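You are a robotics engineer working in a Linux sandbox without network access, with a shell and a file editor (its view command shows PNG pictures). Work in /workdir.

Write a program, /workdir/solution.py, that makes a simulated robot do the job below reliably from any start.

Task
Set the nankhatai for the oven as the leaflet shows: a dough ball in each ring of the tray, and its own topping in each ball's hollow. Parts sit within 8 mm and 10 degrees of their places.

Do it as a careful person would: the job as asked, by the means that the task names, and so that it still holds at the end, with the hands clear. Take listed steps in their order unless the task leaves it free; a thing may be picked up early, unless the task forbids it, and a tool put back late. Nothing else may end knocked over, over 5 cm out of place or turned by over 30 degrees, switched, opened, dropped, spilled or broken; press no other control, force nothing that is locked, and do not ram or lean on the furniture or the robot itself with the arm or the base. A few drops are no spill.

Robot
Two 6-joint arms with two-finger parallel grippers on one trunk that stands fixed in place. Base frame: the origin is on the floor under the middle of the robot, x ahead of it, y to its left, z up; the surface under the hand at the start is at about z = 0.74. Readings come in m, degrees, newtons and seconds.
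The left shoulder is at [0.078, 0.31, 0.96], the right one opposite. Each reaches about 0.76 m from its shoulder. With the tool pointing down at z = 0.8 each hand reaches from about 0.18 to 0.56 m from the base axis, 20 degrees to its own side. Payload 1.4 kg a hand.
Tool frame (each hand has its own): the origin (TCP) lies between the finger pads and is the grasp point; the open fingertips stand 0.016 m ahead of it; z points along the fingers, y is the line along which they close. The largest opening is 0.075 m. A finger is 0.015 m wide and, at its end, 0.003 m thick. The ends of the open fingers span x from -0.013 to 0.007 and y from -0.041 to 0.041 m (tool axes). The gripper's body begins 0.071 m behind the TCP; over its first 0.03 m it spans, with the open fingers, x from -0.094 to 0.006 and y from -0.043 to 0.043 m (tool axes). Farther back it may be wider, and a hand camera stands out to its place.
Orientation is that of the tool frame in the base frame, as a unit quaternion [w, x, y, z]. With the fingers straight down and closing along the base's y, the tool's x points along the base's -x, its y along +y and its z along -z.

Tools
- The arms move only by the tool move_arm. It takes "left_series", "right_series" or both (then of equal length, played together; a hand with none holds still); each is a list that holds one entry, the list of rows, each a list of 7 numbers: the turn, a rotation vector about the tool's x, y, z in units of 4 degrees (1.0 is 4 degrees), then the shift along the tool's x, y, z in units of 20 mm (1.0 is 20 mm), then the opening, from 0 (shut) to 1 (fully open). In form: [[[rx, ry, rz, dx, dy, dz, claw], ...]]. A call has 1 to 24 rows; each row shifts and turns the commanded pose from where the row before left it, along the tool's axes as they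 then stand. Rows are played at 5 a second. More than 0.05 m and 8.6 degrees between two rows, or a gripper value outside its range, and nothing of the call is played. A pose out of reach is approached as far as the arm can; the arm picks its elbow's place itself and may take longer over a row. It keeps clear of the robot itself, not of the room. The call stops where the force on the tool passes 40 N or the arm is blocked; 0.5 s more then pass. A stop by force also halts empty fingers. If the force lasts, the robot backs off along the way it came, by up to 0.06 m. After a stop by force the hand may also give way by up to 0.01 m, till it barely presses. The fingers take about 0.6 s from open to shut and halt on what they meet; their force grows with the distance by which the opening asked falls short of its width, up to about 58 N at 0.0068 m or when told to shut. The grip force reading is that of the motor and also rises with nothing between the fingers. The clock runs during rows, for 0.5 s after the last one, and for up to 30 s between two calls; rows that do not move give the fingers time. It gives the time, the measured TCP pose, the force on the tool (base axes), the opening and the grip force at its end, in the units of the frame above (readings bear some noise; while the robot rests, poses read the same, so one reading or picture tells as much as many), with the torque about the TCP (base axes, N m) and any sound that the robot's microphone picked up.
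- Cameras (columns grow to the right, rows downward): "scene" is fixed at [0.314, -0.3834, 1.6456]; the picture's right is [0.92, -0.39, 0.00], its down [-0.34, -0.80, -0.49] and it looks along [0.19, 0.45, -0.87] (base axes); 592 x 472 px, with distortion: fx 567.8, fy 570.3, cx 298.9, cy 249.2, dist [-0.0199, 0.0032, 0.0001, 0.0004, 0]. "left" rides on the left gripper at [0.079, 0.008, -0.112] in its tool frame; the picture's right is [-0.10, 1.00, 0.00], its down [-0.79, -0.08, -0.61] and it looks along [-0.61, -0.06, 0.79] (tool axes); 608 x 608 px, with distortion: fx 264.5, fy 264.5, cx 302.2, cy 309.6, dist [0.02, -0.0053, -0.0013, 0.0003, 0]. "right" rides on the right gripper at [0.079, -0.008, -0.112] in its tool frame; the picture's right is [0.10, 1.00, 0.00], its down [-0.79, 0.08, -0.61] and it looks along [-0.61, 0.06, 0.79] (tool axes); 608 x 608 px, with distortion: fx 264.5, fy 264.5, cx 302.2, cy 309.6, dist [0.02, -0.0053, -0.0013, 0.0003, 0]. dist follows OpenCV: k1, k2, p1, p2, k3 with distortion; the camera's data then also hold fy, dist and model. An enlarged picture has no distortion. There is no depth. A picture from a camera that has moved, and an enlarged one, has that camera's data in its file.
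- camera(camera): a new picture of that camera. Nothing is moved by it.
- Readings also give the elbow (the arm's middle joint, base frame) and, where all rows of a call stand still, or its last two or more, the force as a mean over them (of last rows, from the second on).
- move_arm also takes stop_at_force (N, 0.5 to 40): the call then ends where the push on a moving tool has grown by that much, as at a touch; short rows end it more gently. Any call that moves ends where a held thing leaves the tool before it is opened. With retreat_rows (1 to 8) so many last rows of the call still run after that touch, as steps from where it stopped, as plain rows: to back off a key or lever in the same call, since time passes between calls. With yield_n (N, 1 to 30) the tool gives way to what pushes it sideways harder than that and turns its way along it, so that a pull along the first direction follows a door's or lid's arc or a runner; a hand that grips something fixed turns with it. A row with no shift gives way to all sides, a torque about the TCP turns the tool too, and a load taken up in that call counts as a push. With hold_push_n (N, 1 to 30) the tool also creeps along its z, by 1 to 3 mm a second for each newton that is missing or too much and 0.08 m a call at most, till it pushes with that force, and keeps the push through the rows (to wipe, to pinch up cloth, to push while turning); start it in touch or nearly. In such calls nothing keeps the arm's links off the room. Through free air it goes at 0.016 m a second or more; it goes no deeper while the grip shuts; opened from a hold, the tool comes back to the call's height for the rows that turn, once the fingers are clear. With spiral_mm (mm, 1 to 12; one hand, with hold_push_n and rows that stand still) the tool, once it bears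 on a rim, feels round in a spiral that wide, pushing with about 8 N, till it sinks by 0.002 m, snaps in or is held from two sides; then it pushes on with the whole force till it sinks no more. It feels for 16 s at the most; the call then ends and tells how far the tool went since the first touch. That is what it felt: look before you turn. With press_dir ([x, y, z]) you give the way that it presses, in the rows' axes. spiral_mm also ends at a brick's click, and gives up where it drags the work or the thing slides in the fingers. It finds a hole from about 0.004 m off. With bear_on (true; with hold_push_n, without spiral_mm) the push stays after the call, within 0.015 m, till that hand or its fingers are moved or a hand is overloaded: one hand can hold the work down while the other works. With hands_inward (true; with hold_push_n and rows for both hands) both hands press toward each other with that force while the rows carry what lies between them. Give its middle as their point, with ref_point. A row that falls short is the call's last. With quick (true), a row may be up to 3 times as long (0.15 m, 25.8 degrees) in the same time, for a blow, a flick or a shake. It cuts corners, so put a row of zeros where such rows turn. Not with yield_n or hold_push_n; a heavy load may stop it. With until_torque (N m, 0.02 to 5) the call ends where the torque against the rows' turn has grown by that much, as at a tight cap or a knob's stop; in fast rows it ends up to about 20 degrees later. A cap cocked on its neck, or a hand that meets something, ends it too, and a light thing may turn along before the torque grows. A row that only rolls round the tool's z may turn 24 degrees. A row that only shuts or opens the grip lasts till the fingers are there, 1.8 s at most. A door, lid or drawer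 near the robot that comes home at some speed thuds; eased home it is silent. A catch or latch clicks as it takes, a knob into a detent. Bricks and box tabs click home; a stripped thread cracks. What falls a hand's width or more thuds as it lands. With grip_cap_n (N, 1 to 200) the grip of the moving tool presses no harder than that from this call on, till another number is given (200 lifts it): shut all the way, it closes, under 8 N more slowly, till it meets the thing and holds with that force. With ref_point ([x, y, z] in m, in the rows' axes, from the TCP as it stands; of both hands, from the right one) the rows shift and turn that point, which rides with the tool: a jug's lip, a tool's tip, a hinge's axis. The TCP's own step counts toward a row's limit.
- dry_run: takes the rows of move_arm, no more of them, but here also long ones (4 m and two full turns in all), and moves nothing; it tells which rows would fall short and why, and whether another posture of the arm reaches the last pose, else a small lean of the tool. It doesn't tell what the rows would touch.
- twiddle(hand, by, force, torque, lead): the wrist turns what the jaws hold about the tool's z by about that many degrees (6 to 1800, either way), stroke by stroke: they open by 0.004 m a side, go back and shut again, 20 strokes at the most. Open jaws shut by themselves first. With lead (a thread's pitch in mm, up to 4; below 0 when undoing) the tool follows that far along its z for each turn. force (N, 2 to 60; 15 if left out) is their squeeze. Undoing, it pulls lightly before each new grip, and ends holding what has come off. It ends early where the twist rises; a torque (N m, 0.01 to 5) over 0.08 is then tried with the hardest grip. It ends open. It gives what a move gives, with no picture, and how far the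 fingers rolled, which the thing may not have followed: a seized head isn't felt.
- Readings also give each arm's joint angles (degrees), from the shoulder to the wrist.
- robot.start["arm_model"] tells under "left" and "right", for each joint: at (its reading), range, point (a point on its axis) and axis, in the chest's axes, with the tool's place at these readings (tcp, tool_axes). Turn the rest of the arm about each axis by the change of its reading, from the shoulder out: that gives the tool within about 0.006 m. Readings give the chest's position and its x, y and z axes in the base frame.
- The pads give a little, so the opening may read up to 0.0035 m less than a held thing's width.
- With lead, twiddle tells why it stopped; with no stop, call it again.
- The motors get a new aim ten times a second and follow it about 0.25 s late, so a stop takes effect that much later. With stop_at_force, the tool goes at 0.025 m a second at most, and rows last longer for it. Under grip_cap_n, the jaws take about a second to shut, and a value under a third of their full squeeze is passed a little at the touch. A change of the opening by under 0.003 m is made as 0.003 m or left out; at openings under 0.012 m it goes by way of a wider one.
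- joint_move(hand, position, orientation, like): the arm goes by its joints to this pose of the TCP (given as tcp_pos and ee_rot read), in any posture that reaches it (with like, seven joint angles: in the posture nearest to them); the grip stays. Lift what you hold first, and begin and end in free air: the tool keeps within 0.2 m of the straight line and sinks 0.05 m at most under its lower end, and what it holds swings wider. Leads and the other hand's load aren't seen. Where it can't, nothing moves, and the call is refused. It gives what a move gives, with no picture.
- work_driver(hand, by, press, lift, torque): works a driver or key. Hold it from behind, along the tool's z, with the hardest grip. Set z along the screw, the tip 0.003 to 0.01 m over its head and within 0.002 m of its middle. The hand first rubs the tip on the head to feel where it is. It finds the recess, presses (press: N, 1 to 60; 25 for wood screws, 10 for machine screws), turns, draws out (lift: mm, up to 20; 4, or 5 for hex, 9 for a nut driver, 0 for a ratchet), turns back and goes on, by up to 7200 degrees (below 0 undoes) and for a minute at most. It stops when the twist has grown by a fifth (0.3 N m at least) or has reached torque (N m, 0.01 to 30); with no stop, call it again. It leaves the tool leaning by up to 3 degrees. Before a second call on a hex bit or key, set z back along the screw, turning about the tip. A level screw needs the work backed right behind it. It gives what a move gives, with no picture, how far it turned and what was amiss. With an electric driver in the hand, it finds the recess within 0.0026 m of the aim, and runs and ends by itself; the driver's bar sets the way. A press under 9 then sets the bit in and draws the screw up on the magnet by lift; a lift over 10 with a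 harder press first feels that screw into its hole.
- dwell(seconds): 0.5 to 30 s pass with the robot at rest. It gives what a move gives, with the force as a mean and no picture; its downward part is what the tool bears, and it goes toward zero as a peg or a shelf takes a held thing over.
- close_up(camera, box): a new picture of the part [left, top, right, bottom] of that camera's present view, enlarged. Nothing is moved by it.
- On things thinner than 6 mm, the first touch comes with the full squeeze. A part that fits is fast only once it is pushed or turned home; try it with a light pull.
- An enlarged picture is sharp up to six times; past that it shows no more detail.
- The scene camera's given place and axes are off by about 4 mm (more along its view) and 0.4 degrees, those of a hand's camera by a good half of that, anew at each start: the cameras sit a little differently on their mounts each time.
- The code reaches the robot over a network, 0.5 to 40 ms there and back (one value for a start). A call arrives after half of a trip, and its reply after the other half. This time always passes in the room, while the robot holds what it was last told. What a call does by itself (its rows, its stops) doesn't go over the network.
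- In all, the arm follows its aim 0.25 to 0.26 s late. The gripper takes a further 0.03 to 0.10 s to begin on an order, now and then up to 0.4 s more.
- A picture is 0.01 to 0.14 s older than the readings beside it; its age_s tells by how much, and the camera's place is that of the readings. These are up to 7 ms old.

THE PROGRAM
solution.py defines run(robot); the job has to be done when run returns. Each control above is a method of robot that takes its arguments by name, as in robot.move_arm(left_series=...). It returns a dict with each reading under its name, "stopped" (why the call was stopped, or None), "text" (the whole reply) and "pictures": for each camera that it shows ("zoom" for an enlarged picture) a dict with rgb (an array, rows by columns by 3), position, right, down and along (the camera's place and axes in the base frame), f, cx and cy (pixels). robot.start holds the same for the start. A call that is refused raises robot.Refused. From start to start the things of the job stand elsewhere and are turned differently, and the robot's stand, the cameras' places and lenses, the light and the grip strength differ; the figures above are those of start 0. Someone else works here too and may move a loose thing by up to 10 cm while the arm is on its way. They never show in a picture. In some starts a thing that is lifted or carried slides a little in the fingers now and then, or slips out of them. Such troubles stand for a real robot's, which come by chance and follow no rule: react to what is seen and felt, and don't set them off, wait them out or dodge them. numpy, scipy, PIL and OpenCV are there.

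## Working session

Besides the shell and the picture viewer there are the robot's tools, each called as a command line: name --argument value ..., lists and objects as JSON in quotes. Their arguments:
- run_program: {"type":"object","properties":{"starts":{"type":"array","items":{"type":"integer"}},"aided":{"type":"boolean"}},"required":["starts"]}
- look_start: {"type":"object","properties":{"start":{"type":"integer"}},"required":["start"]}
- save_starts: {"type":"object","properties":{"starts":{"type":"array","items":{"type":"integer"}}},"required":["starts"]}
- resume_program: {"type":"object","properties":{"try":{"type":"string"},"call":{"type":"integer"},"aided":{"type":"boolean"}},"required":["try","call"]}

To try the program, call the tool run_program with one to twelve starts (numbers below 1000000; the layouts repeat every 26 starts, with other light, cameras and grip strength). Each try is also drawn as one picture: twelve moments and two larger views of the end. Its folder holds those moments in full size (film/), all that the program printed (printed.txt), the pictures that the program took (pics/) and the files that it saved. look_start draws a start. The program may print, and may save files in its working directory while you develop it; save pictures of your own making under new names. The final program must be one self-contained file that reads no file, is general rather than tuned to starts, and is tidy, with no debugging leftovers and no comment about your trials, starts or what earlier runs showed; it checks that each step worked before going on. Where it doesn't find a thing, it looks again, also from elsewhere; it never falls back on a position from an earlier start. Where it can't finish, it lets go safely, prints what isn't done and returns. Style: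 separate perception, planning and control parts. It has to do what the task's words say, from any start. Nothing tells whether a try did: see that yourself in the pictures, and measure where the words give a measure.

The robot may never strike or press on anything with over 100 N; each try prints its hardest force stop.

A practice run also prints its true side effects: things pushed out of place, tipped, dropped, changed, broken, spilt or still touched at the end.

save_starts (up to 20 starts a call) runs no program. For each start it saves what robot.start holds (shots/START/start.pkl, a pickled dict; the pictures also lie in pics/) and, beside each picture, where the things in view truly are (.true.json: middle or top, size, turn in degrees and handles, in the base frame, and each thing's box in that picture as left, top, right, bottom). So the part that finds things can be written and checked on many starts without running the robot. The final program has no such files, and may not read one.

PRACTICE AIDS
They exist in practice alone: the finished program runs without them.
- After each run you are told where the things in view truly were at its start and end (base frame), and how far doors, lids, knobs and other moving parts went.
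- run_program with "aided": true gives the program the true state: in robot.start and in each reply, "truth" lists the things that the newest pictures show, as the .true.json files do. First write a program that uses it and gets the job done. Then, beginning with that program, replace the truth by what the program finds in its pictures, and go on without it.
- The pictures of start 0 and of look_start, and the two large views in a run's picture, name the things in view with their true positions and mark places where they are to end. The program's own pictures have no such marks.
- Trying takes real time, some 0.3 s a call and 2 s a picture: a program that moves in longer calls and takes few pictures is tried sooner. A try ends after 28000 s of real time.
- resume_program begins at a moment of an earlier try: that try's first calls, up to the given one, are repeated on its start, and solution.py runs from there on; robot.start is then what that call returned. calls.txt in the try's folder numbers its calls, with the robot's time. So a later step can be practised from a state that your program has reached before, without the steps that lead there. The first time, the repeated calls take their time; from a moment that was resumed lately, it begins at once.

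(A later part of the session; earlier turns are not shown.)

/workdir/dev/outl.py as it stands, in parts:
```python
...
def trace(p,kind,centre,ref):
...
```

```bash
cd /workdir; python - <<'E'
import glob,re,collections
g=collections.defaultdict(list)
for f in sorted(glob.glob('runs/03[6-9]*/trace.txt')):
    L=open(f).read().split('\n')
    side=None;before=None
    for i,l in enumerate(L):
        m=re.search(r'PLAN (\w+) (\w+) w([\d.]+) gap([\d.]+)',l)
        if m: side=m[2]; w=float(m[3]); gap=float(m[4])
        m=re.search(r'\[(\d+) .*opening ([\d.]+) -> ([\d.]+) calls (\d) ([\d.]+)s grip ([\d.]+)',l)
        if m and 11<float(m[2])<14.5 and float(m[6])>0.4:
            g[m[2]].append((f[5:17],side[0],w+2*gap,float(m[3]),float(m[5]),float(m[6]),'S' if 'slip stop' in L[i-1] else ''))
for k in sorted(g):
    print(k,len(g[k]))
    print('   ',' '.join('%s%s:%.1f>%.1f/%.1fs/%.1fN%s'%(r[0][-3:],*r[1:]) for r in g[k]))
E
ls runs/039_start177; sed -n 195,199p runs/039_start177/calls.txt | cut -c1-600; sed -n 243,247p runs/039_start177/calls.txt | cut -c1-600
```

```text
11.2 1
    181r:31.8>11.4/0.7s/2.7N
12.3 5
    171r:35.4>13.4/0.7s/3.5N 175r:31.8>12.8/0.9s/4.6N 184r:35.4>13.0/0.9s/5.8N 153l:25.8>13.2/0.9s/5.4N 179l:19.8>13.3/1.0s/3.4N
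12.4 89
    162l:31.8>13.2/0.9s/5.2N 162l:25.8>13.2/1.0s/5.1N 162r:31.8>13.2/1.0s/3.2N 162r:31.8>13.2/1.0s/4.2N 162r:25.8>13.2/0.9s/4.7N 163r:25.8>13.2/0.9s/4.8N 163r:31.8>13.2/0.9s/5.0N 164r:31.8>13.3/0.9s/3.8N 164r:31.8>13.0/0.9s/5.9N 165r:31.8>13.2/0.9s/3.5N 165l:31.8>13.0/0.9s/6.1N 165r:31.8>13.0/0.9s/6.4N 165l:31.8>13.3/0.9s/3.3N 165l:31.8>13.0/0.9s/4.2N 167l:31.8>13.2/0.9s/4.0N 167r:31.8>13.2/0.9s/4.7N 167l:31.8>13.2/0.9s/4.4N 167r:31.8>13.2/0.9s/5.7N 167l:25.8>13.4/0.9s/2.0N 168r:31.8>13.1/1.0s/4.5N 169l:31.8>13.3/0.9s/3.9N 169l:31.8>13.3/1.0s/5.8N 170r:31.8>13.1/0.9s/4.7N 171r:31.8>13.2/1.0s/3.5N 171l:25.8>12.2/1.1s/45.6NS 171l:25.8>13.2/0.9s/3.9N 171r:31.8>13.2/0.9s/4.4N 171l:31.8>13.3/0.9s/2.4N 172r:25.8>13.1/0.9s/5.0N 172l:31.8>13.1/1.0s/3.7N 172r:25.8>13.1/0.9s/5.0N 172l:31.8>13.1/1.0s/5.8N 173r:31.8>13.0/0.9s/5.0N 173l:25.8>13.0/1.0s/5.5N 173r:31.8>13.3/0.9s/3.6N 173l:25.8>13.3/0.9s/3.0N 173l:31.8>13.3/0.9s/4.0N 174l:31.8>12.9/0.9s/6.0N 174l:31.8>12.9/1.1s/6.4N 174l:31.8>13.4/1.0s/2.9N 174r:31.8>13.2/0.9s/5.1N 175l:25.8>13.0/1.3s/5.6N 175r:31.8>13.2/0.9s/4.4N 175l:25.8>13.2/1.0s/5.0N 176r:31.8>13.1/1.0s/5.0N 176l:31.8>13.1/1.0s/3.9N 176r:31.8>13.2/0.9s/4.2N 176l:31.8>13.2/0.9s/3.9N 176l:31.8>13.1/0.9s/4.3N 177r:31.8>13.3/1.0s/3.8N 177r:31.8>13.3/0.9s/4.1N 178r:31.8>13.1/1.0s/5.1N 178l:25.8>13.1/0.9s/5.5N 178l:25.8>13.3/1.0s/2.9N 179l:31.8>13.3/0.9s/3.7N 179l:25.8>13.3/1.2s/2.9N 180l:31.8>13.4/1.0s/2.5N 180r:31.8>13.1/0.9s/5.1N 180l:31.8>13.0/1.0s/5.2N 180l:31.8>13.3/0.9s/3.1N 181r:31.8>13.2/0.9s/4.2N 181r:31.8>13.2/0.9s/5.5N 182l:31.8>13.2/0.7s/3.8N 182l:25.8>13.0/1.0s/5.6N 182r:31.8>13.0/0.9s/4.2N 183r:31.8>13.1/0.9s/5.0N 183l:31.8>13.1/1.0s/4.3N 183r:31.8>13.1/0.9s/3.6N 183l:31.8>13.1/0.9s/5.5N 184r:25.8>13.3/0.9s/4.0N 184l:31.8>13.0/0.9s/5.2N 185r:31.8>13.2/1.0s/2.8N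 185r:31.8>13.2/0.9s/3.4N 185r:31.8>13.0/0.9s/5.3N 153l:22.8>13.2/0.9s/4.8N 153l:31.8>13.0/0.9s/6.2N 177r:31.8>12.9/1.6s/12.0NS 177r:19.8>12.2/1.2s/45.0NS 177r:31.8>13.3/0.9s/4.3N 177r:31.8>12.2/2.0s/48.8NS 177r:31.8>12.9/1.0s/5.8N 177r:31.8>12.2/1.9s/47.5NS 177r:31.8>12.9/1.1s/11.8NS 177r:31.8>12.9/1.0s/4.9N 179r:31.8>13.1/0.9s/5.3N 179l:25.8>13.1/0.9s/3.9N 179l:31.8>13.1/1.0s/4.7N 183r:31.8>13.1/0.9s/4.7N 183l:31.8>13.3/0.9s/2.9N
calls.txt
film
film.png
log.pkl
pics
printed.txt
solution.py
trace.txt
195 401.8 s move_arm
196 403.8 s move_arm
197 405.4 s move_arm
198 405.4 s close_up
199 406.8 s move_arm
243 497.7 s move_arm
244 499.4 s move_arm
245 500.6 s move_arm
246 501.9 s move_arm
247 503.6 s move_arm
```

```bash
cd /workdir; cp -r src src_bak_039; sed -n 50,60p runs/039_start177/trace.txt | cut -c1-200; cat > solution.py <<'E'
import numpy as np
def run(robot):
    r = robot.start
    print('start', r['right_grip_width'], r['right_grip_force'])
    def go(w):
        r = robot.move_arm(right_series=[[[0,0,0,0,0,0,float(w/75)]]])
        return r
    w = r['right_grip_width']*1000
    c = r['clock']
    for k, extra in enumerate([0.25]*8+[0.0]*5+[0.45]*5+[-0.3]*4):
        ds = w + np.arange(-80, 80)
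        d = ds[abs(ds-12.4).argmin()]
        r = go(d+extra)
        print('from %.1f ask %.2f -> %.1f %.1fN %.1fs'%(w, d+extra, r['right_grip_width']*1000, r['right_grip_force'], r['clock']-c), r['stopped'])
        if k == 0: print(r['text'][:700])
        r = go([31.8, 19.8, 25.8][k%3]); w = r['right_grip_width']*1000; c = r['clock']
E
sed -n 1,120p src/a_base.py | grep -n "OPEN\b" ; grep -n "squeeze\|most_grip" src/b_shapes.py
```

```text
[177 364s]   hold [ 0.0 -0.0 -0.0] [ 0.1 -0.0  0.0] ok w38.0/0.7N t1 | err [ 0.1 -0.8 -0.2] true t1 dyaw 0
[178 367s]   settle True calls 1 miss [-0.2  0.7 -0.1] rot [ 0.0 -0.2  0.3] elbow 57 F [-3.7, 1.6, 2.1]
[179 368s]   opening 48.4 -> 48.3 calls 1 1.6s grip 0.0
[185 378s] inspect cardamom [631.9  -5.5 752.5] t0 yaw-28 55 | err [-0.1 -0.3  0.5] true t0 dyaw 0 PLACE off [-0.7  0.6  0.0] turn 0.0 ring 0
[192 395s] inspect almond [ 494.6 -289.0  752.5] t0 yaw135 38 | err [-2.2 -0.3  0.5] true t0 dyaw -0 
[192 395s] PLAN almond right w13.8 gap9.0 y-46 p14 r0 r0.24 -> ring 2 [463.7 -18.9 762.5] t0 yaw-175 y4 p14 r0 drop 1.4 risk 0.31 1.1s
[194 400s]   remeasure almond [-0.2  0.3 -0.2] ok | err [-2.5 -0.0  0.2] true t0 dyaw -0
[196 404s]   settle True calls 2 miss [ 0.2 -0.2 -1.1] rot [ 0.6  0.2 -0.2] elbow 95 F [-3.2, -0.5, 0.5]
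[197 405s] slip stop
[197 405s]   opening 12.4 -> 12.9 calls 1 1.6s grip 12.0
[198 405s]   hold [ 0.2  0.4 -0.1] [ 0.2 -0.8  0.6] ok w12.9/12.0N t1 | err [-2.7 -0.0 -0.9] true t1 dyaw -0
24:    squeeze: float              # by how much the fingers fall short of its width to hold it without a dent
26:    most_grip: float = 15.0     # newtons with which it may be carried
62:               True, ALL_ROUND + 4 * [(UP, 4 * DEG, 0.0)], 1.05 * MM, most_grip=5.0)
```

resume_program --try "039_start177" --call 196 --aided true

```text
start 177: the program ran to its end; ended at 450 s after 44 calls; force stops 0; side effects: none; picture: runs/040_start177/film.png
truly, at the start (base frame, m): lined oven tray middle [0.538, 0.056, 0.746], turned -176.0 degrees; cardamom dough ball middle [0.517, 0.373, 0.756], turned 164.0 degrees; whole almond middle [0.489, -0.287, 0.752], turned 134.0 degrees; cardamom dough ball middle [0.609, 0.296, 0.756], turned -90.0 degrees; whole almond middle [0.582, -0.097, 0.744], turned -29.0 degrees; cardamom dough ball middle [0.447, 0.439, 0.756], turned -176.0 degrees; whole almond middle [0.598, -0.262, 0.752], turned -148.0 degrees; rose dough ball middle [0.422, 0.245, 0.753], turned 115.0 degrees; candied cherry middle [0.549, -0.223, 0.755], turned -168.0 degrees; rose dough ball middle [0.535, 0.444, 0.756], turned -90.0 degrees; candied cherry middle [0.505, -0.082, 0.747], turned 27.0 degrees; rose dough ball middle [0.645, 0.372, 0.756], turned 126.0 degrees; candied cherry middle [0.52, -0.174, 0.755], turned -132.0 degrees; cocoa dough ball middle [0.609, 0.444, 0.756], turned -90.0 degrees; pistachio kernel middle [0.537, -0.136, 0.753], turned -90.0 degrees; cocoa dough ball middle [0.415, 0.342, 0.755], turned 41.0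 degrees
truly, at the end (base frame, m): lined oven tray middle [0.538, 0.056, 0.746], turned -176.0 degrees; cardamom dough ball middle [0.544, -0.013, 0.752], turned 62.0 degrees; whole almond middle [0.489, -0.287, 0.752], turned 135.0 degrees; cardamom dough ball middle [0.627, -0.005, 0.752], turned -117.0 degrees; whole almond middle [0.582, -0.097, 0.744], turned -29.0 degrees; cardamom dough ball middle [0.46, -0.018, 0.752], turned 130.0 degrees; whole almond middle [0.598, -0.262, 0.752], turned -148.0 degrees; rose dough ball middle [0.422, 0.245, 0.753], turned 115.0 degrees; candied cherry middle [0.549, -0.223, 0.755], turned -168.0 degrees; rose dough ball middle [0.535, 0.444, 0.756], turned -90.0 degrees; candied cherry middle [0.505, -0.082, 0.747], turned 27.0 degrees; rose dough ball middle [0.645, 0.372, 0.756], turned 127.0 degrees; candied cherry middle [0.52, -0.174, 0.755], turned -132.0 degrees; cocoa dough ball middle [0.609, 0.444, 0.756], turned -90.0 degrees; pistachio kernel middle [0.537, -0.136, 0.753], turned -90.0 degrees; cocoa dough ball middle [0.415, 0.342, 0.755], turned 42.0 degrees
start 0.0315 0.0
from 31.5 ask 12.75 -> 12.9 12.1N 1.6s stopped in row 1 (right hand): the held thing left the tool; the commanded pose is now the measured one
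clock: 405.4
left_tcp_pos: [0.2472, 0.4494, 0.8822]
left_ee_rot: [-0.01, -0.308, 0.951, -0.003]
left_wrist_force: [0.0, -0.6, 0.1]
left_mean force: [1.85, 1.01, -0.41]
left_ft_torque: [-0.02, 0.02, -0.01]
left_grip_width: 0.0749
left_grip_force: 0.1
left_joint angles: [-38.1, 8.0, 0.0, 119.0, 54.1, 90.1, -2.2]
left_elbow: [0.105, 0.3351, 1.221]
right_tcp_pos: [0.4923, -0.2887, 0.7689]
right_ee_rot: [0.131, 0.394, 0.909, -0.029]
right_wrist_force: [-0.3, 0.7, 0.0]
right_mean force: [-3.7, 0.29, 0.92]
right_ft_torque: [-0.04, -0.02, 0.0]
right_grip_width: 0.0129
right_grip_force: 12.1
right_joint angles: [0.8, 42.9, 0.0, 94.6, 30.0, 99.2, 46.7]
right_elbow: [0.2601, -0.2969, 1.1531]
right join
from 31.9 ask 13.15 -> 13.3 2.4N 0.9s None
from 19.4 ask 12.65 -> 13.3 3.9N 1.1s None
from 26.2 ask 12.45 -> 12.9 5.0N 0.9s None
from 31.9 ask 13.15 -> 12.2 47.6N 1.1s None
from 20.1 ask 12.35 -> 12.2 44.6N 0.9s None
from 26.2 ask 12.45 -> 12.9 4.2N 0.9s None
from 31.9 ask 13.15 -> 12.2 47.5N 1.1s None
from 20.1 ask 12.10 -> 12.5 25.4N 0.7s None
from 25.5 ask 12.50 -> 12.2 44.3N 1.1s stopped in row 1 (right hand): the held thing left the tool; the commanded pose is now the measured one
from 32.3 ask 12.30 -> 12.2 47.1N 1.9s stopped in row 1 (right hand): the held thing left the tool; the commanded pose is now the measured one
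from 20.1 ask 12.10 -> 12.9 9.7N 1.7s None
from 25.8 ask 12.80 -> 12.9 12.3N 1.0s stopped in row 1 (right hand): the held thing left the tool; the commanded pose is now the measured one
from 31.9 ask 13.35 -> 12.9 10.1N 1.1s None
from 19.8 ask 13.25 -> 13.3 3.3N 1.0s None
from 25.5 ask 12.95 -> 12.9 10.7N 1.1s None
from 31.9 ask 13.35 -> 13.3 2.3N 1.0s None
from 19.4 ask 12.85 -> 13.3 3.9N 0.8s None
from 26.2 ask 11.90 -> 12.9 13.0N 1.2s None
from 31.9 ask 12.60 -> 12.2 44.4N 1.1s stopped in row 1 (right hand): the held thing left the tool; the commanded pose is now the measured one
from 20.1 ask 11.80 -> 12.9 13.5N 1.1s None
from 25.8 ask 12.50 -> 12.2 44.2N 1.1s stopped in row 1 (right hand): the held thing left the tool; the commanded pose is now the measured one
```

```bash
cd /workdir; diff src_bak_035/g_control.py src_bak_036/g_control.py; diff src_bak_035/b_shapes.py src_bak_036/b_shapes.py; diff src_bak_035/h_job.py src_bak_036/h_job.py | head -80; ls dev; ls runs | sed 's/_start/ /' | awk '{a[$1]=a[$1]" "$2} END{for(k in a) print k, a[k]}' | sort
```

```text
25a26
>     most_grip: float = 15.0     # newtons with which it may be carried
61c62
<                True, ALL_ROUND + 4 * [(UP, 4 * DEG, 0.0)], 0.9 * MM)
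---
>                True, ALL_ROUND + 4 * [(UP, 4 * DEG, 0.0)], 1.05 * MM, most_grip=5.0)
13a14
> LEAST_GRIP = 0.5        # newtons that tell that the fingers bear on a topping
241c242
<         """Shuts the fingers just so far that they bear on the part. Whether they do; dough is too soft to tell."""
---
>         """Shuts the fingers just so far that they bear on the part, and no harder than is safe. Whether they do."""
243,246c244,251
<         squeeze = part.shape.squeeze * (1 - 0.4 * grasp.holds[2, 1] ** 2)       # flat faces give less
<         for tighter in MM * np.arange(3) + MM * (part.shape is BALL and part.failures > 1):
<             arm.set_opening(grasp.widths - squeeze - tighter)
<             if part.shape is BALL or arm.grip_force > 0.5:
---
>         opening = grasp.widths - part.shape.squeeze * (1 - 0.4 * grasp.holds[2, 1] ** 2)        # flat faces give less
>         if part.shape is BALL:      # dough is too soft for the force to tell anything
>             arm.set_opening(opening - MM * (part.failures > 1))
>             return True
>         for tighter in MM * np.arange(1 + (part.failures > 0) if part.shape is CHERRY else 3):
>             arm.set_opening(opening - tighter)
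>             force = arm.grip_force
>             if LEAST_GRIP < force < part.shape.most_grip:
248a254,255
>             if force > LEAST_GRIP:
>                 break
ak.py
bench26.pkl
bench_collect.py
brief.sh
cal1.pkl
cal10.pkl
cal2.pkl
calb1.pkl
calb18.pkl
col1.py
col2.py
common.py
dark.pkl
data.py
exp1.py
exp10.py
exp11.py
exp2.py
exp3.py
exp4.py
exp5.py
exp6.py
exp7.py
exp8.py
exp9.py
exp_cap.py
exp_grip.py
exp_nudge.py
exp_pinch.py
exp_rows.py
exp_short.py
fails.py
fine.py
fit1.py
fit2.py
fit3.py
fit4.py
fit5.py
fit6.py
fitshape.py
fric.py
kin.py
lin.pkl
look3.py
outl.py
pnp.py
reach.py
runlog.py
show.sh
t5.py
t5b.py
t5c.py
t_bench.py
t_body.py
t_cal.py
t_cal2.py
t_cher.py
t_dark.py
t_dry.py
t_exp34.py
t_exp34b.py
t_fit.py
t_fz.py
t_grip.py
t_grips.py
t_grips2.py
t_grips3.py
t_grips4.py
t_grips5.py
t_grips6.py
t_hold.py
t_hold2.py
t_inst.py
t_moved.py
t_moves.py
t_new.py
t_ns.py
t_nudge.py
t_outl.py
t_over.py
t_pad.py
t_pad2.py
t_pinch.py
t_pitch.py
t_plan.py
t_ratio.py
t_refit.py
t_rel.py
t_rel2.py
t_rem.py
t_right.py
t_rim.py
t_rings.py
t_short.py
t_sight.py
t_small.py
t_snap.py
t_spot.py
t_spot2.py
t_steps.py
t_surv.py
t_tmp.py
t_trayv.py
t_truth.py
terrain_old.txt
tips.py
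tips2.py
tr_all.py
trace.py
traced.pkl
traygeo.py
util.py
v1.py
v2.py
v3.py
v4.py
v5.py
v6.py
002  1
004  2
005  0
006  1 10 2
007  1 18
008  0 2 22 3
009  22 8
010  8
011  8
012  1 8
013  11 17 19 2 21 23 24 7
014  19 6
015  18 6
016  18 6
017  11 18 2 23 6 7
018  30 32 34 36 38 41
019  27 29 31 35 39
020  40 42 43 46 48
021  1 18 2 6
022  6
023  0 1 11 18 2 3 6 7
024  0 18 2 6
025  7
026  1 11 13 14 19 23 3 6 7 8
027  1
028  1
029  1
030  52 53 55 57 60 61 65 66 69 71 73 75
031  106 108 110 111 114 115 116 119 120 122 124 126
032  119 128 129 131 133 135 137 138 139 143 144 147
033  111 131 133 143
034  111 119 128 131 133 143
035  150 151 152 153 154 155 156 157 158 159 160 161
036  162 163 164 165 166 167 168 169 170 171 172 173
037  174 175 176 177 178 179 180 181 182 183 184 185
038  177 179 181 183
039  153 177 179 183
040  177
```

```bash
cd /workdir; python - <<'E'
import glob,re,collections,numpy as np
for f in sorted(glob.glob('runs/03[5-7]*/trace.txt')):
    L=open(f).read().split('\n')
    side=None
    d=collections.defaultdict(list); ch=collections.defaultdict(list)
    for i,l in enumerate(L):
        m=re.search(r'PLAN (\w+) (\w+) w([\d.]+) gap([\d.]+)',l)
        if m: side=m[2]; kind=m[1]
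        m=re.search(r'\[(\d+) .*opening ([\d.]+) -> ([\d.]+) calls (\d) ([\d.]+)s grip ([\d.]+)',l)
        if m and side:
            d[side[0]].append(float(m[3]))
            if kind=='cherry' and float(m[6])>0.4: ch[side[0]].append('%s>%s/%s'%(m[2],m[3],m[6]))
    out=[]
    for s,v in d.items():
        v=np.array(v); qs=np.arange(0.2,0.6,0.0005)
        sc=[abs(np.exp(2j*np.pi*v/q).mean()) for q in qs]
        k=np.argmax(sc); out.append('%s q%.3f(%.2f,n%d)'%(s,qs[k],sc[k],len(v)))
    print(f[5:17],' '.join(out),dict(ch))
E
```

```text
035_start150 l q0.500(0.86,n30) r q0.502(0.62,n12) {'r': ['16.9>17.3/1.0', '17.1>17.2/1.2'], 'l': ['17.1>17.2/1.2', '17.1>17.2/1.3']}
035_start151 l q0.330(0.94,n36) r q0.330(0.91,n30) {'l': ['16.9>17.5/1.1', '16.1>17.2/1.2'], 'r': ['16.9>17.2/1.0', '16.9>17.2/1.7']}
035_start152 l q0.211(0.77,n44) r q0.200(1.00,n8) {'l': ['16.9>17.1/2.0', '17.1>17.1/0.6', '17.1>17.1/1.2'], 'r': ['17.1>17.1/1.8']}
035_start153 l q0.240(0.74,n76) r q0.240(0.83,n28) {'l': ['16.9>17.3/1.4', '16.1>16.6/4.5', '17.1>17.5/0.5', '16.1>17.0/2.6']}
035_start154 l q0.370(0.94,n34) r q0.371(0.91,n18) {'l': ['16.9>17.4/1.6', '17.1>17.0/0.9', '16.9>17.0/1.6'], 'r': ['16.9>17.0/2.6']}
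035_start155 l q0.225(0.64,n52) r q0.534(0.72,n14) {'r': ['17.1>17.3/1.6'], 'l': ['17.1>17.6/0.8', '16.9>17.1/0.6']}
035_start156 l q0.281(0.94,n32) r q0.280(0.87,n24) {'r': ['16.9>16.8/1.5'], 'l': ['16.9>17.1/1.0', '16.9>17.1/0.6']}
035_start157 l q0.398(0.84,n32) r q0.360(0.87,n38) {'r': ['17.1>17.3/1.3', '16.9>17.3/1.6', '17.1>17.3/1.6']}
035_start158 l q0.340(0.93,n24) r q0.341(0.86,n24) {'r': ['17.1>17.3/2.2', '16.9>17.3/0.8', '16.9>16.7/1.6', '16.9>17.0/2.4', '17.1>17.3/0.7', '16.9>17.3/2.5'], 'l': ['17.1>17.0/0.7']}
035_start159 l q0.230(0.90,n34) r q0.231(0.76,n16) {'r': ['17.1>17.3/1.2'], 'l': ['17.1>17.0/1.7', '16.9>17.3/1.8']}
035_start160 l q0.370(0.93,n50) r q0.313(0.96,n4) {'l': ['16.1>16.6/2.9', '17.1>17.4/1.2', '15.9>16.3/5.0', '17.1>17.0/0.7']}
035_start161 l q0.360(0.82,n30) r q0.360(0.90,n26) {'l': ['16.9>17.6/1.1', '17.1>17.6/1.0'], 'r': ['16.1>17.3/2.3', '14.9>16.2/6.5']}
036_start162 l q0.270(0.79,n124) r q0.271(0.83,n42) {'l': ['16.8>17.3/1.3'], 'r': ['16.8>17.3/2.5', '16.8>17.3/1.3']}
036_start163 l q0.220(0.75,n54) r q0.220(0.82,n18) {'r': ['16.8>17.6/1.7', '17.0>16.9/1.8', '17.0>17.2/1.7'], 'l': ['16.8>16.7/1.6', '16.8>17.4/1.6']}
036_start164 l q0.290(0.81,n32) r q0.291(0.80,n18) {'l': ['16.8>16.8/2.0', '17.0>17.1/1.7'], 'r': ['17.0>17.1/1.1', '16.8>17.4/1.5']}
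036_start165 l q0.268(0.57,n76) r q0.300(0.58,n18) {'r': ['16.8>16.9/3.1', '16.8>16.9/2.7', '17.0>17.5/0.7'], 'l': ['16.8>17.3/1.9', '16.8>17.3/1.4', '16.8>17.3/1.3']}
036_start166 l q0.472(0.93,n26) r q0.442(0.65,n24) {'r': ['17.0>16.9/1.6', '17.0>16.9/1.3', '17.0>16.9/2.2', '17.0>17.3/1.9', '16.8>17.3/1.9'], 'l': ['17.0>16.9/1.4']}
036_start167 l q0.200(1.00,n42) r q0.200(1.00,n10) {'r': ['16.9>17.2/2.0'], 'l': ['16.8>17.2/1.6', '17.0>17.2/1.2', '17.0>17.0/2.6', '16.8>17.2/1.4', '17.0>17.4/1.6', '17.0>17.0/3.0', '16.8>17.2/0.6']}
036_start168 l q0.206(0.60,n40) r q0.534(0.95,n6) {'l': ['17.0>17.3/1.3', '16.8>17.3/1.3', '16.8>17.3/1.9', '17.0>17.2/1.4']}
036_start169 l q0.391(0.88,n42) r q0.391(0.96,n16) {'l': ['16.8>17.2/2.2', '17.0>17.2/1.5', '16.8>17.2/1.3']}
036_start170 l q0.308(0.76,n32) r q0.421(0.79,n30) {'r': ['17.0>17.3/0.7', '17.0>17.3/1.6', '16.8>17.3/1.8'], 'l': ['17.0>17.0/2.7', '17.0>17.2/1.3']}
036_start171 l q0.234(0.46,n40) r q0.266(0.61,n22) {'r': ['17.0>17.2/1.0', '16.8>16.9/1.9', '16.8>17.4/0.5', '15.8>16.2/5.5', '17.0>17.1/1.0'], 'l': ['17.0>16.9/1.3', '17.0>17.1/2.8']}
036_start172 l q0.320(0.90,n40) r q0.200(1.00,n10) {'r': ['17.0>17.3/1.5', '17.0>17.3/1.0'], 'l': ['16.8>17.3/1.9', '16.8>17.3/1.3']}
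036_start173 l q0.310(0.92,n42) r q0.311(0.84,n14) {'l': ['17.0>17.7/1.7', '17.0>17.0/1.8', '16.8>17.0/0.9'], 'r': ['17.0>17.4/1.4', '17.0>17.4/2.3']}
037_start174 l q0.281(0.89,n38) r q0.280(0.82,n18) {'r': ['16.8>17.4/1.7', '17.0>17.1/1.2', '16.8>17.4/1.5'], 'l': ['17.0>17.4/0.5', '16.8>17.1/1.5']}
037_start175 l q0.200(1.00,n54) r q0.200(1.00,n26) {'r': ['16.8>17.2/1.2', '16.8>17.2/2.2', '17.0>17.2/2.3']}
037_start176 l q0.501(0.83,n30) r q0.573(0.82,n12) {'l': ['16.8>17.2/1.4', '17.0>17.3/1.5'], 'r': ['17.0>17.0/1.0', '16.8>17.2/1.1']}
037_start177 l q0.381(0.92,n30) r q0.381(0.92,n16) {'l': ['17.0>17.5/1.6', '16.8>17.5/1.7'], 'r': ['16.8>17.5/1.4', '16.8>17.5/1.3']}
037_start178 l q0.211(0.72,n50) r q0.321(0.95,n6) {'l': ['16.8>17.5/0.6', '17.0>17.3/1.6', '17.0>17.3/1.1'], 'r': ['17.0>17.3/1.4']}
037_start179 l q0.230(0.81,n52) r q0.281(0.75,n12) {'l': ['16.8>17.3/1.8', '16.8>17.3/1.8', '16.8>16.8/2.7']}
037_start180 l q0.332(0.72,n38) r q0.321(0.55,n22) {'r': ['16.9>17.1/1.4', '16.8>17.3/1.1', '17.0>17.0/2.3', '17.0>17.1/0.5', '16.8>17.3/0.9'], 'l': ['16.8>17.3/1.3', '17.0>17.3/1.7']}
037_start181 l q0.220(0.87,n40) r q0.220(0.74,n14) {'l': ['17.0>17.2/1.6', '17.0>17.2/1.6', '17.0>17.2/2.5']}
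037_start182 l q0.235(0.80,n32) r q0.250(0.78,n18) {'r': ['16.8>17.0/2.4', '17.0>16.8/1.5'], 'l': ['16.8>17.3/1.5']}
037_start183 l q0.418(0.93,n28) r q0.320(0.64,n30) {'r': ['16.8>17.3/0.9', '17.0>17.3/1.8'], 'l': ['17.0>17.3/1.0']}
037_start184 l q0.435(0.98,n22) r q0.360(0.93,n24) {'r': ['16.8>17.3/1.5', '17.0>16.9/1.6', '16.8>17.3/1.7', '16.8>16.9/1.5'], 'l': ['17.0>17.3/1.4']}
037_start185 l q0.267(0.71,n38) r q0.251(0.85,n22) {'r': ['16.8>17.3/1.0', '16.8>17.5/1.8', '16.8>17.0/1.0'], 'l': ['17.0>17.3/1.9']}
```

```bash
cd /workdir; grep -n "21.9 -> 21.5" -B14 -A6 runs/035_start161/trace.txt | cut -c1-190; cat dev/exp_pinch.py dev/exp_grip.py | cut -c1-200 | head -90; ls runs/027* runs/028* runs/029*; head -c 3000 runs/028_start1/printed.txt
```

```text
def call(arm, w, rows=1):
    c = TAP.clock; r = arm.robot.move_arm(**{arm.side + '_series': [[[0, 0, 0, 0, 0, 0, float(w / 75)]] * rows]}); arm._read(r); arm.claw = w / 75
    if r['stopped']: arm.aim, arm.adrift = arm.joints, True
    return (round(arm.opening * 1000, 2), arm.grip_force, round(TAP.clock - c, 1))
def cycle(arm, tag, W, squeeze, wide, wait):
    a = arm.opening * 1000 + round(wide - arm.opening * 1000) + 0.25
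    o = call(arm, a)
    o2 = call(arm, a) if wait else o
    r0 = arm.opening * 1000; q = r0 + round(W - squeeze - r0)
    c = call(arm, q + 0.25); c2 = call(arm, q + 0.25) if wait and tag != 'air' else c
    P('G', tag, (round(a, 2), *o, *o2, int(wait), round(W, 2), round(q, 2), *c, *c2))
    return max(c[1], c2[1])
def _run(robot):
    sc = Scout(robot); rng = np.random.default_rng(int(robot.start['left_tcp_pos'][0] * 1e4))
    for i in range(60): cycle(sc.arms['right'], 'air', rng.uniform(7, 14), 0, rng.uniform(17, 30), i % 2)
    call(sc.arms['right'], 75)
    sc.prepare(); w = sc.world
    for kind in ('pistachio',):
        for part in sorted([p for p in w.parts if p.kind == kind and p.score > 0.8], key=lambda p: -p.score)[:3]:
            sc.inspect(part)
            if part not in w.parts: continue
            best = None
            for arm in sc.arms.values():
                g = within_reach(arm.model, propose_grasps(part.shape, part.pose, w.terrain(part), sc.rng), part.pose)
                if len(g): g = g[g.widths < 0.016]
                if len(g) and (best is None or g.risks.min() < best[1].risks): best = arm, g[g.risks.argmin()]
            if best is None: continue
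            arm, grasp = sc.arm(best[0].side), best[1]; terrain = w.terrain()
            arm.travel(hover_over(part.pose @ grasp.holds, terrain, hand_points(grasp.openings)), terrain, grasp.openings)
            seen = sc.remeasure(arm, part)
            if seen is None or not arm.settle(seen @ grasp.holds, MM, 0.8 * MM, 1.2 * MM): arm.rise(terrain); continue
            W = float(grasp.widths * 1000); P('EXP', kind, '%.1f' % W, pdesc(part.pose), 'risk %.2f' % grasp.risks)
            hard = 0
            for i in range(70):
                hard += cycle(arm, 'nut%d' % hard, W - 1.2 * hard, rng.uniform(0.3, 2.2), W + rng.uniform(6, max(7, 1000 * grasp.openings - W)), i % 4 != 0) > 12
                if hard == 2: break
            call(arm, W + 8)
            arm.rise(terrain)
    sc.park()

PLANS = {}
def run(robot):
    global TAP
    TAP = Tap(robot)
    job = Job(TAP); sc = job.scout; sc.prepare(); w = sc.world
    key = int(round(sum(robot.start['left_tcp_pos']) * 1e4))
    todo = KEYS[min(KEYS, key=lambda k: abs(k - key))]
    for kind, lengthwise, squeezes in todo:
        for part in sorted([p for p in w.parts if p.kind == kind], key=lambda p: -p.score):
            sc.inspect(part)
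            if part not in w.parts or tilt(part.pose) > 0.2: continue
            best = None
            for arm in sc.arms.values():
                g = within_reach(arm.model, propose_grasps(part.shape, part.pose, w.terrain(part), sc.rng), part.pose)
                if lengthwise is not None: g = g[(g.widths > 0.016) == lengthwise]
                if len(g) and (best is None or g.risks.min() < best[1].risks): best = arm, g[g.risks.argmin()]
            if best is None: continue
            arm, grasp = sc.arm(best[0].side), best[1]; terrain = w.terrain()
            arm.travel(hover_over(part.pose @ grasp.holds, terrain, hand_points(grasp.openings)), terrain, grasp.openings)
            seen = sc.remeasure(arm, part)
            if seen is None or not arm.settle(seen @ grasp.holds, MM, 0.8 * MM, 1.2 * MM): arm.rise(terrain); continue
            P('EXP', kind, grasp.widths * 1000)
            def go(asked, rows=1):
                c = TAP.clock; arm.claw = float(asked / OPEN); stop = arm._send([arm.aim] * rows)
                return '%.2f/%.1fN/%.1fs%s' % (arm.opening * 1000, arm.grip_force, TAP.clock - c, '!' if stop else '')
            for rep in range(2):
                for sq in squeezes:
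                    for delta in (0.0, 0.2, 0.4, -0.2):
                        r0 = arm.opening; q = r0 + MM * round((grasp.widths - sq * MM - r0) / MM)
                        a = go(q + delta * MM); b = go(q + delta * MM, 3)
                        c = go(arm.opening + MM * round((grasp.widths + 7 * MM - arm.opening) / MM))
                        P('G %s r0 %.2f q %.2f d %.1f' % (kind, r0 * 1000, q * 1000, delta), a, b, 'open', c)
            arm.rise(terrain); break
    print('ok')
KEYS = {16719: [('cocoa', None, (2, 3, 4)), ('cherry', None, (0.6,))],
        17077: [('pistachio', False, (1, 2, 3)), ('cherry', None, (0.6,))],
        16763: [('almond', False, (1, 2)), ('almond', True, (1, 2))],
        17363: [('pistachio', True, (1, 2, 3)), ('rose', None, (3, 5))]}
runs/027_start1:
calls.txt
film
film.png
pics
printed.txt
solution.py
trace.txt

runs/028_start1:
calls.txt
film
film.png
pics
printed.txt
solution.py
trace.txt

runs/029_start1:
calls.txt
film
film.png
pics
printed.txt
res.pkl
solution.py
trace.txt
```

```bash
cd /workdir; grep -l "21.9 -> 21.5" runs/035*/trace.txt; grep -h "21.9 -> 21.5" -B8 -A5 runs/035*/trace.txt | cut -c1-190; grep -l "G nut\|G air" runs/*/trace.txt; cat dev/t_grips6.py | cut -c1-220 | head -40; grep -n "cherry" -A3 runs/035_start161/trace.txt | grep opening
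```

```text
runs/035_start152/trace.txt
[386 812s]   settle True calls 2 miss [ 0.8 -0.4 -0.0] rot [ 0.1  0.0  0.0] elbow 80 F [-7.1, -0.4, 1.8]
[387 813s]   opening 30.4 -> 30.8 calls 1 0.9s grip 0.0
[393 826s] inspect almond [ 617.8  308.9  762.5] t0 yaw-91 22  PLACE off [-0.3  2.1 -0.0] turn 2.1 ring 0
[398 837s] inspect almond [ 623.8   33.3  747.0] t74 yaw95 35  
[398 837s] PLAN almond left w23.4 gap9.0 y5 p40 r-9 r0.49 -> ring None [ 540.0  510.0  754.8] t63 yaw103 y13 p51 r1 drop 0.8 risk 2.55 1.8s
[400 843s]   remeasure almond [ 0.5  0.4 -1.0] ok 
[405 852s]   settle True calls 5 miss [-0.1 -0.4  0.8] rot [ 0.0  0.0  0.2] elbow 64 F [-4.8, 2.0, 1.0]
[406 853s] slip stop
[406 853s]   opening 21.9 -> 21.5 calls 1 1.6s grip 49.7
[407 853s]   hold [ 0.3  0.5  0.9] [-2.2  0.4  0.7] ok w21.5/49.7N t75 
[410 861s]   anchor  [-0.1 -0.2  0.0  0.1 -0.0  0.0] [-0.3  0.6  1.5] droop [-0.1 -0.2  0.6 -0.5 -0.1 -0.2]
[412 861s]   hold [ 0.0  0.0 -0.1] [ 0.0  0.1 -0.1] ok w21.5/49.4N t104 
[415 867s]   hold [ 0.1  0.1  0.2] [-0.3 -0.2  0.1] ok w21.5/49.8N t64 
[416 869s]   settle True calls 1 miss [ 1.0  0.2  0.5] rot [ 0.1 -0.2  0.1] elbow 114 F [-3.1, -1.0, 1.4]
runs/034_start111/trace.txt
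runs/034_start119/trace.txt
runs/034_start128/trace.txt
runs/034_start131/trace.txt
runs/034_start133/trace.txt
runs/034_start143/trace.txt
import pickle,glob,numpy as np,collections
K=[];N=[];A=[]
for d in sorted(glob.glob('/workdir/runs/020_start*')):
    L=pickle.load(open(d+'/log.pkl','rb'))
    for name,kind,c,w0,out in L['grips']:
        w=w0; dented=False
        for res,w1 in out:
            r=res[-2]; rest=res[-1]
            e=(name,r,rest[:2],round(w,1),round(w1,1))
            if w-w1>0.55: K.append(e); dented=True
            elif not dented: N.append(e)
            else: A.append(e)
            w=w1
for e in K: print('KICK',e)
for nm in sorted({e[0] for e in N}):
    E=[e for e in N if e[0]==nm]; F=[e for e in A if e[0]==nm]
    print(nm,len(E),'T',collections.Counter(e[1][3] for e in E).most_common(6),'F %.2f+-%.2f'%(np.mean([e[2][1] for e in E]),np.std([e[2][1] for e in E])),'stops',sum(e[1][2] for e in E),'| after dent',len(F),'F %.2f'%np
166-[479 1013s]   opening 16.9 -> 17.6 calls 1 1.0s grip 1.1
177-[511 1076s]   opening 17.1 -> 17.6 calls 1 0.9s grip 0.3
178-[512 1078s]   opening 36.0 -> 35.6 calls 1 1.8s grip 0.0
189-[537 1125s]   opening 16.9 -> 17.3 calls 1 1.6s grip 0.1
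190-[538 1126s]   opening 29.8 -> 30.2 calls 1 1.0s grip 0.1
209-[595 1254s]   opening 17.1 -> 17.6 calls 1 1.0s grip 1.0
```

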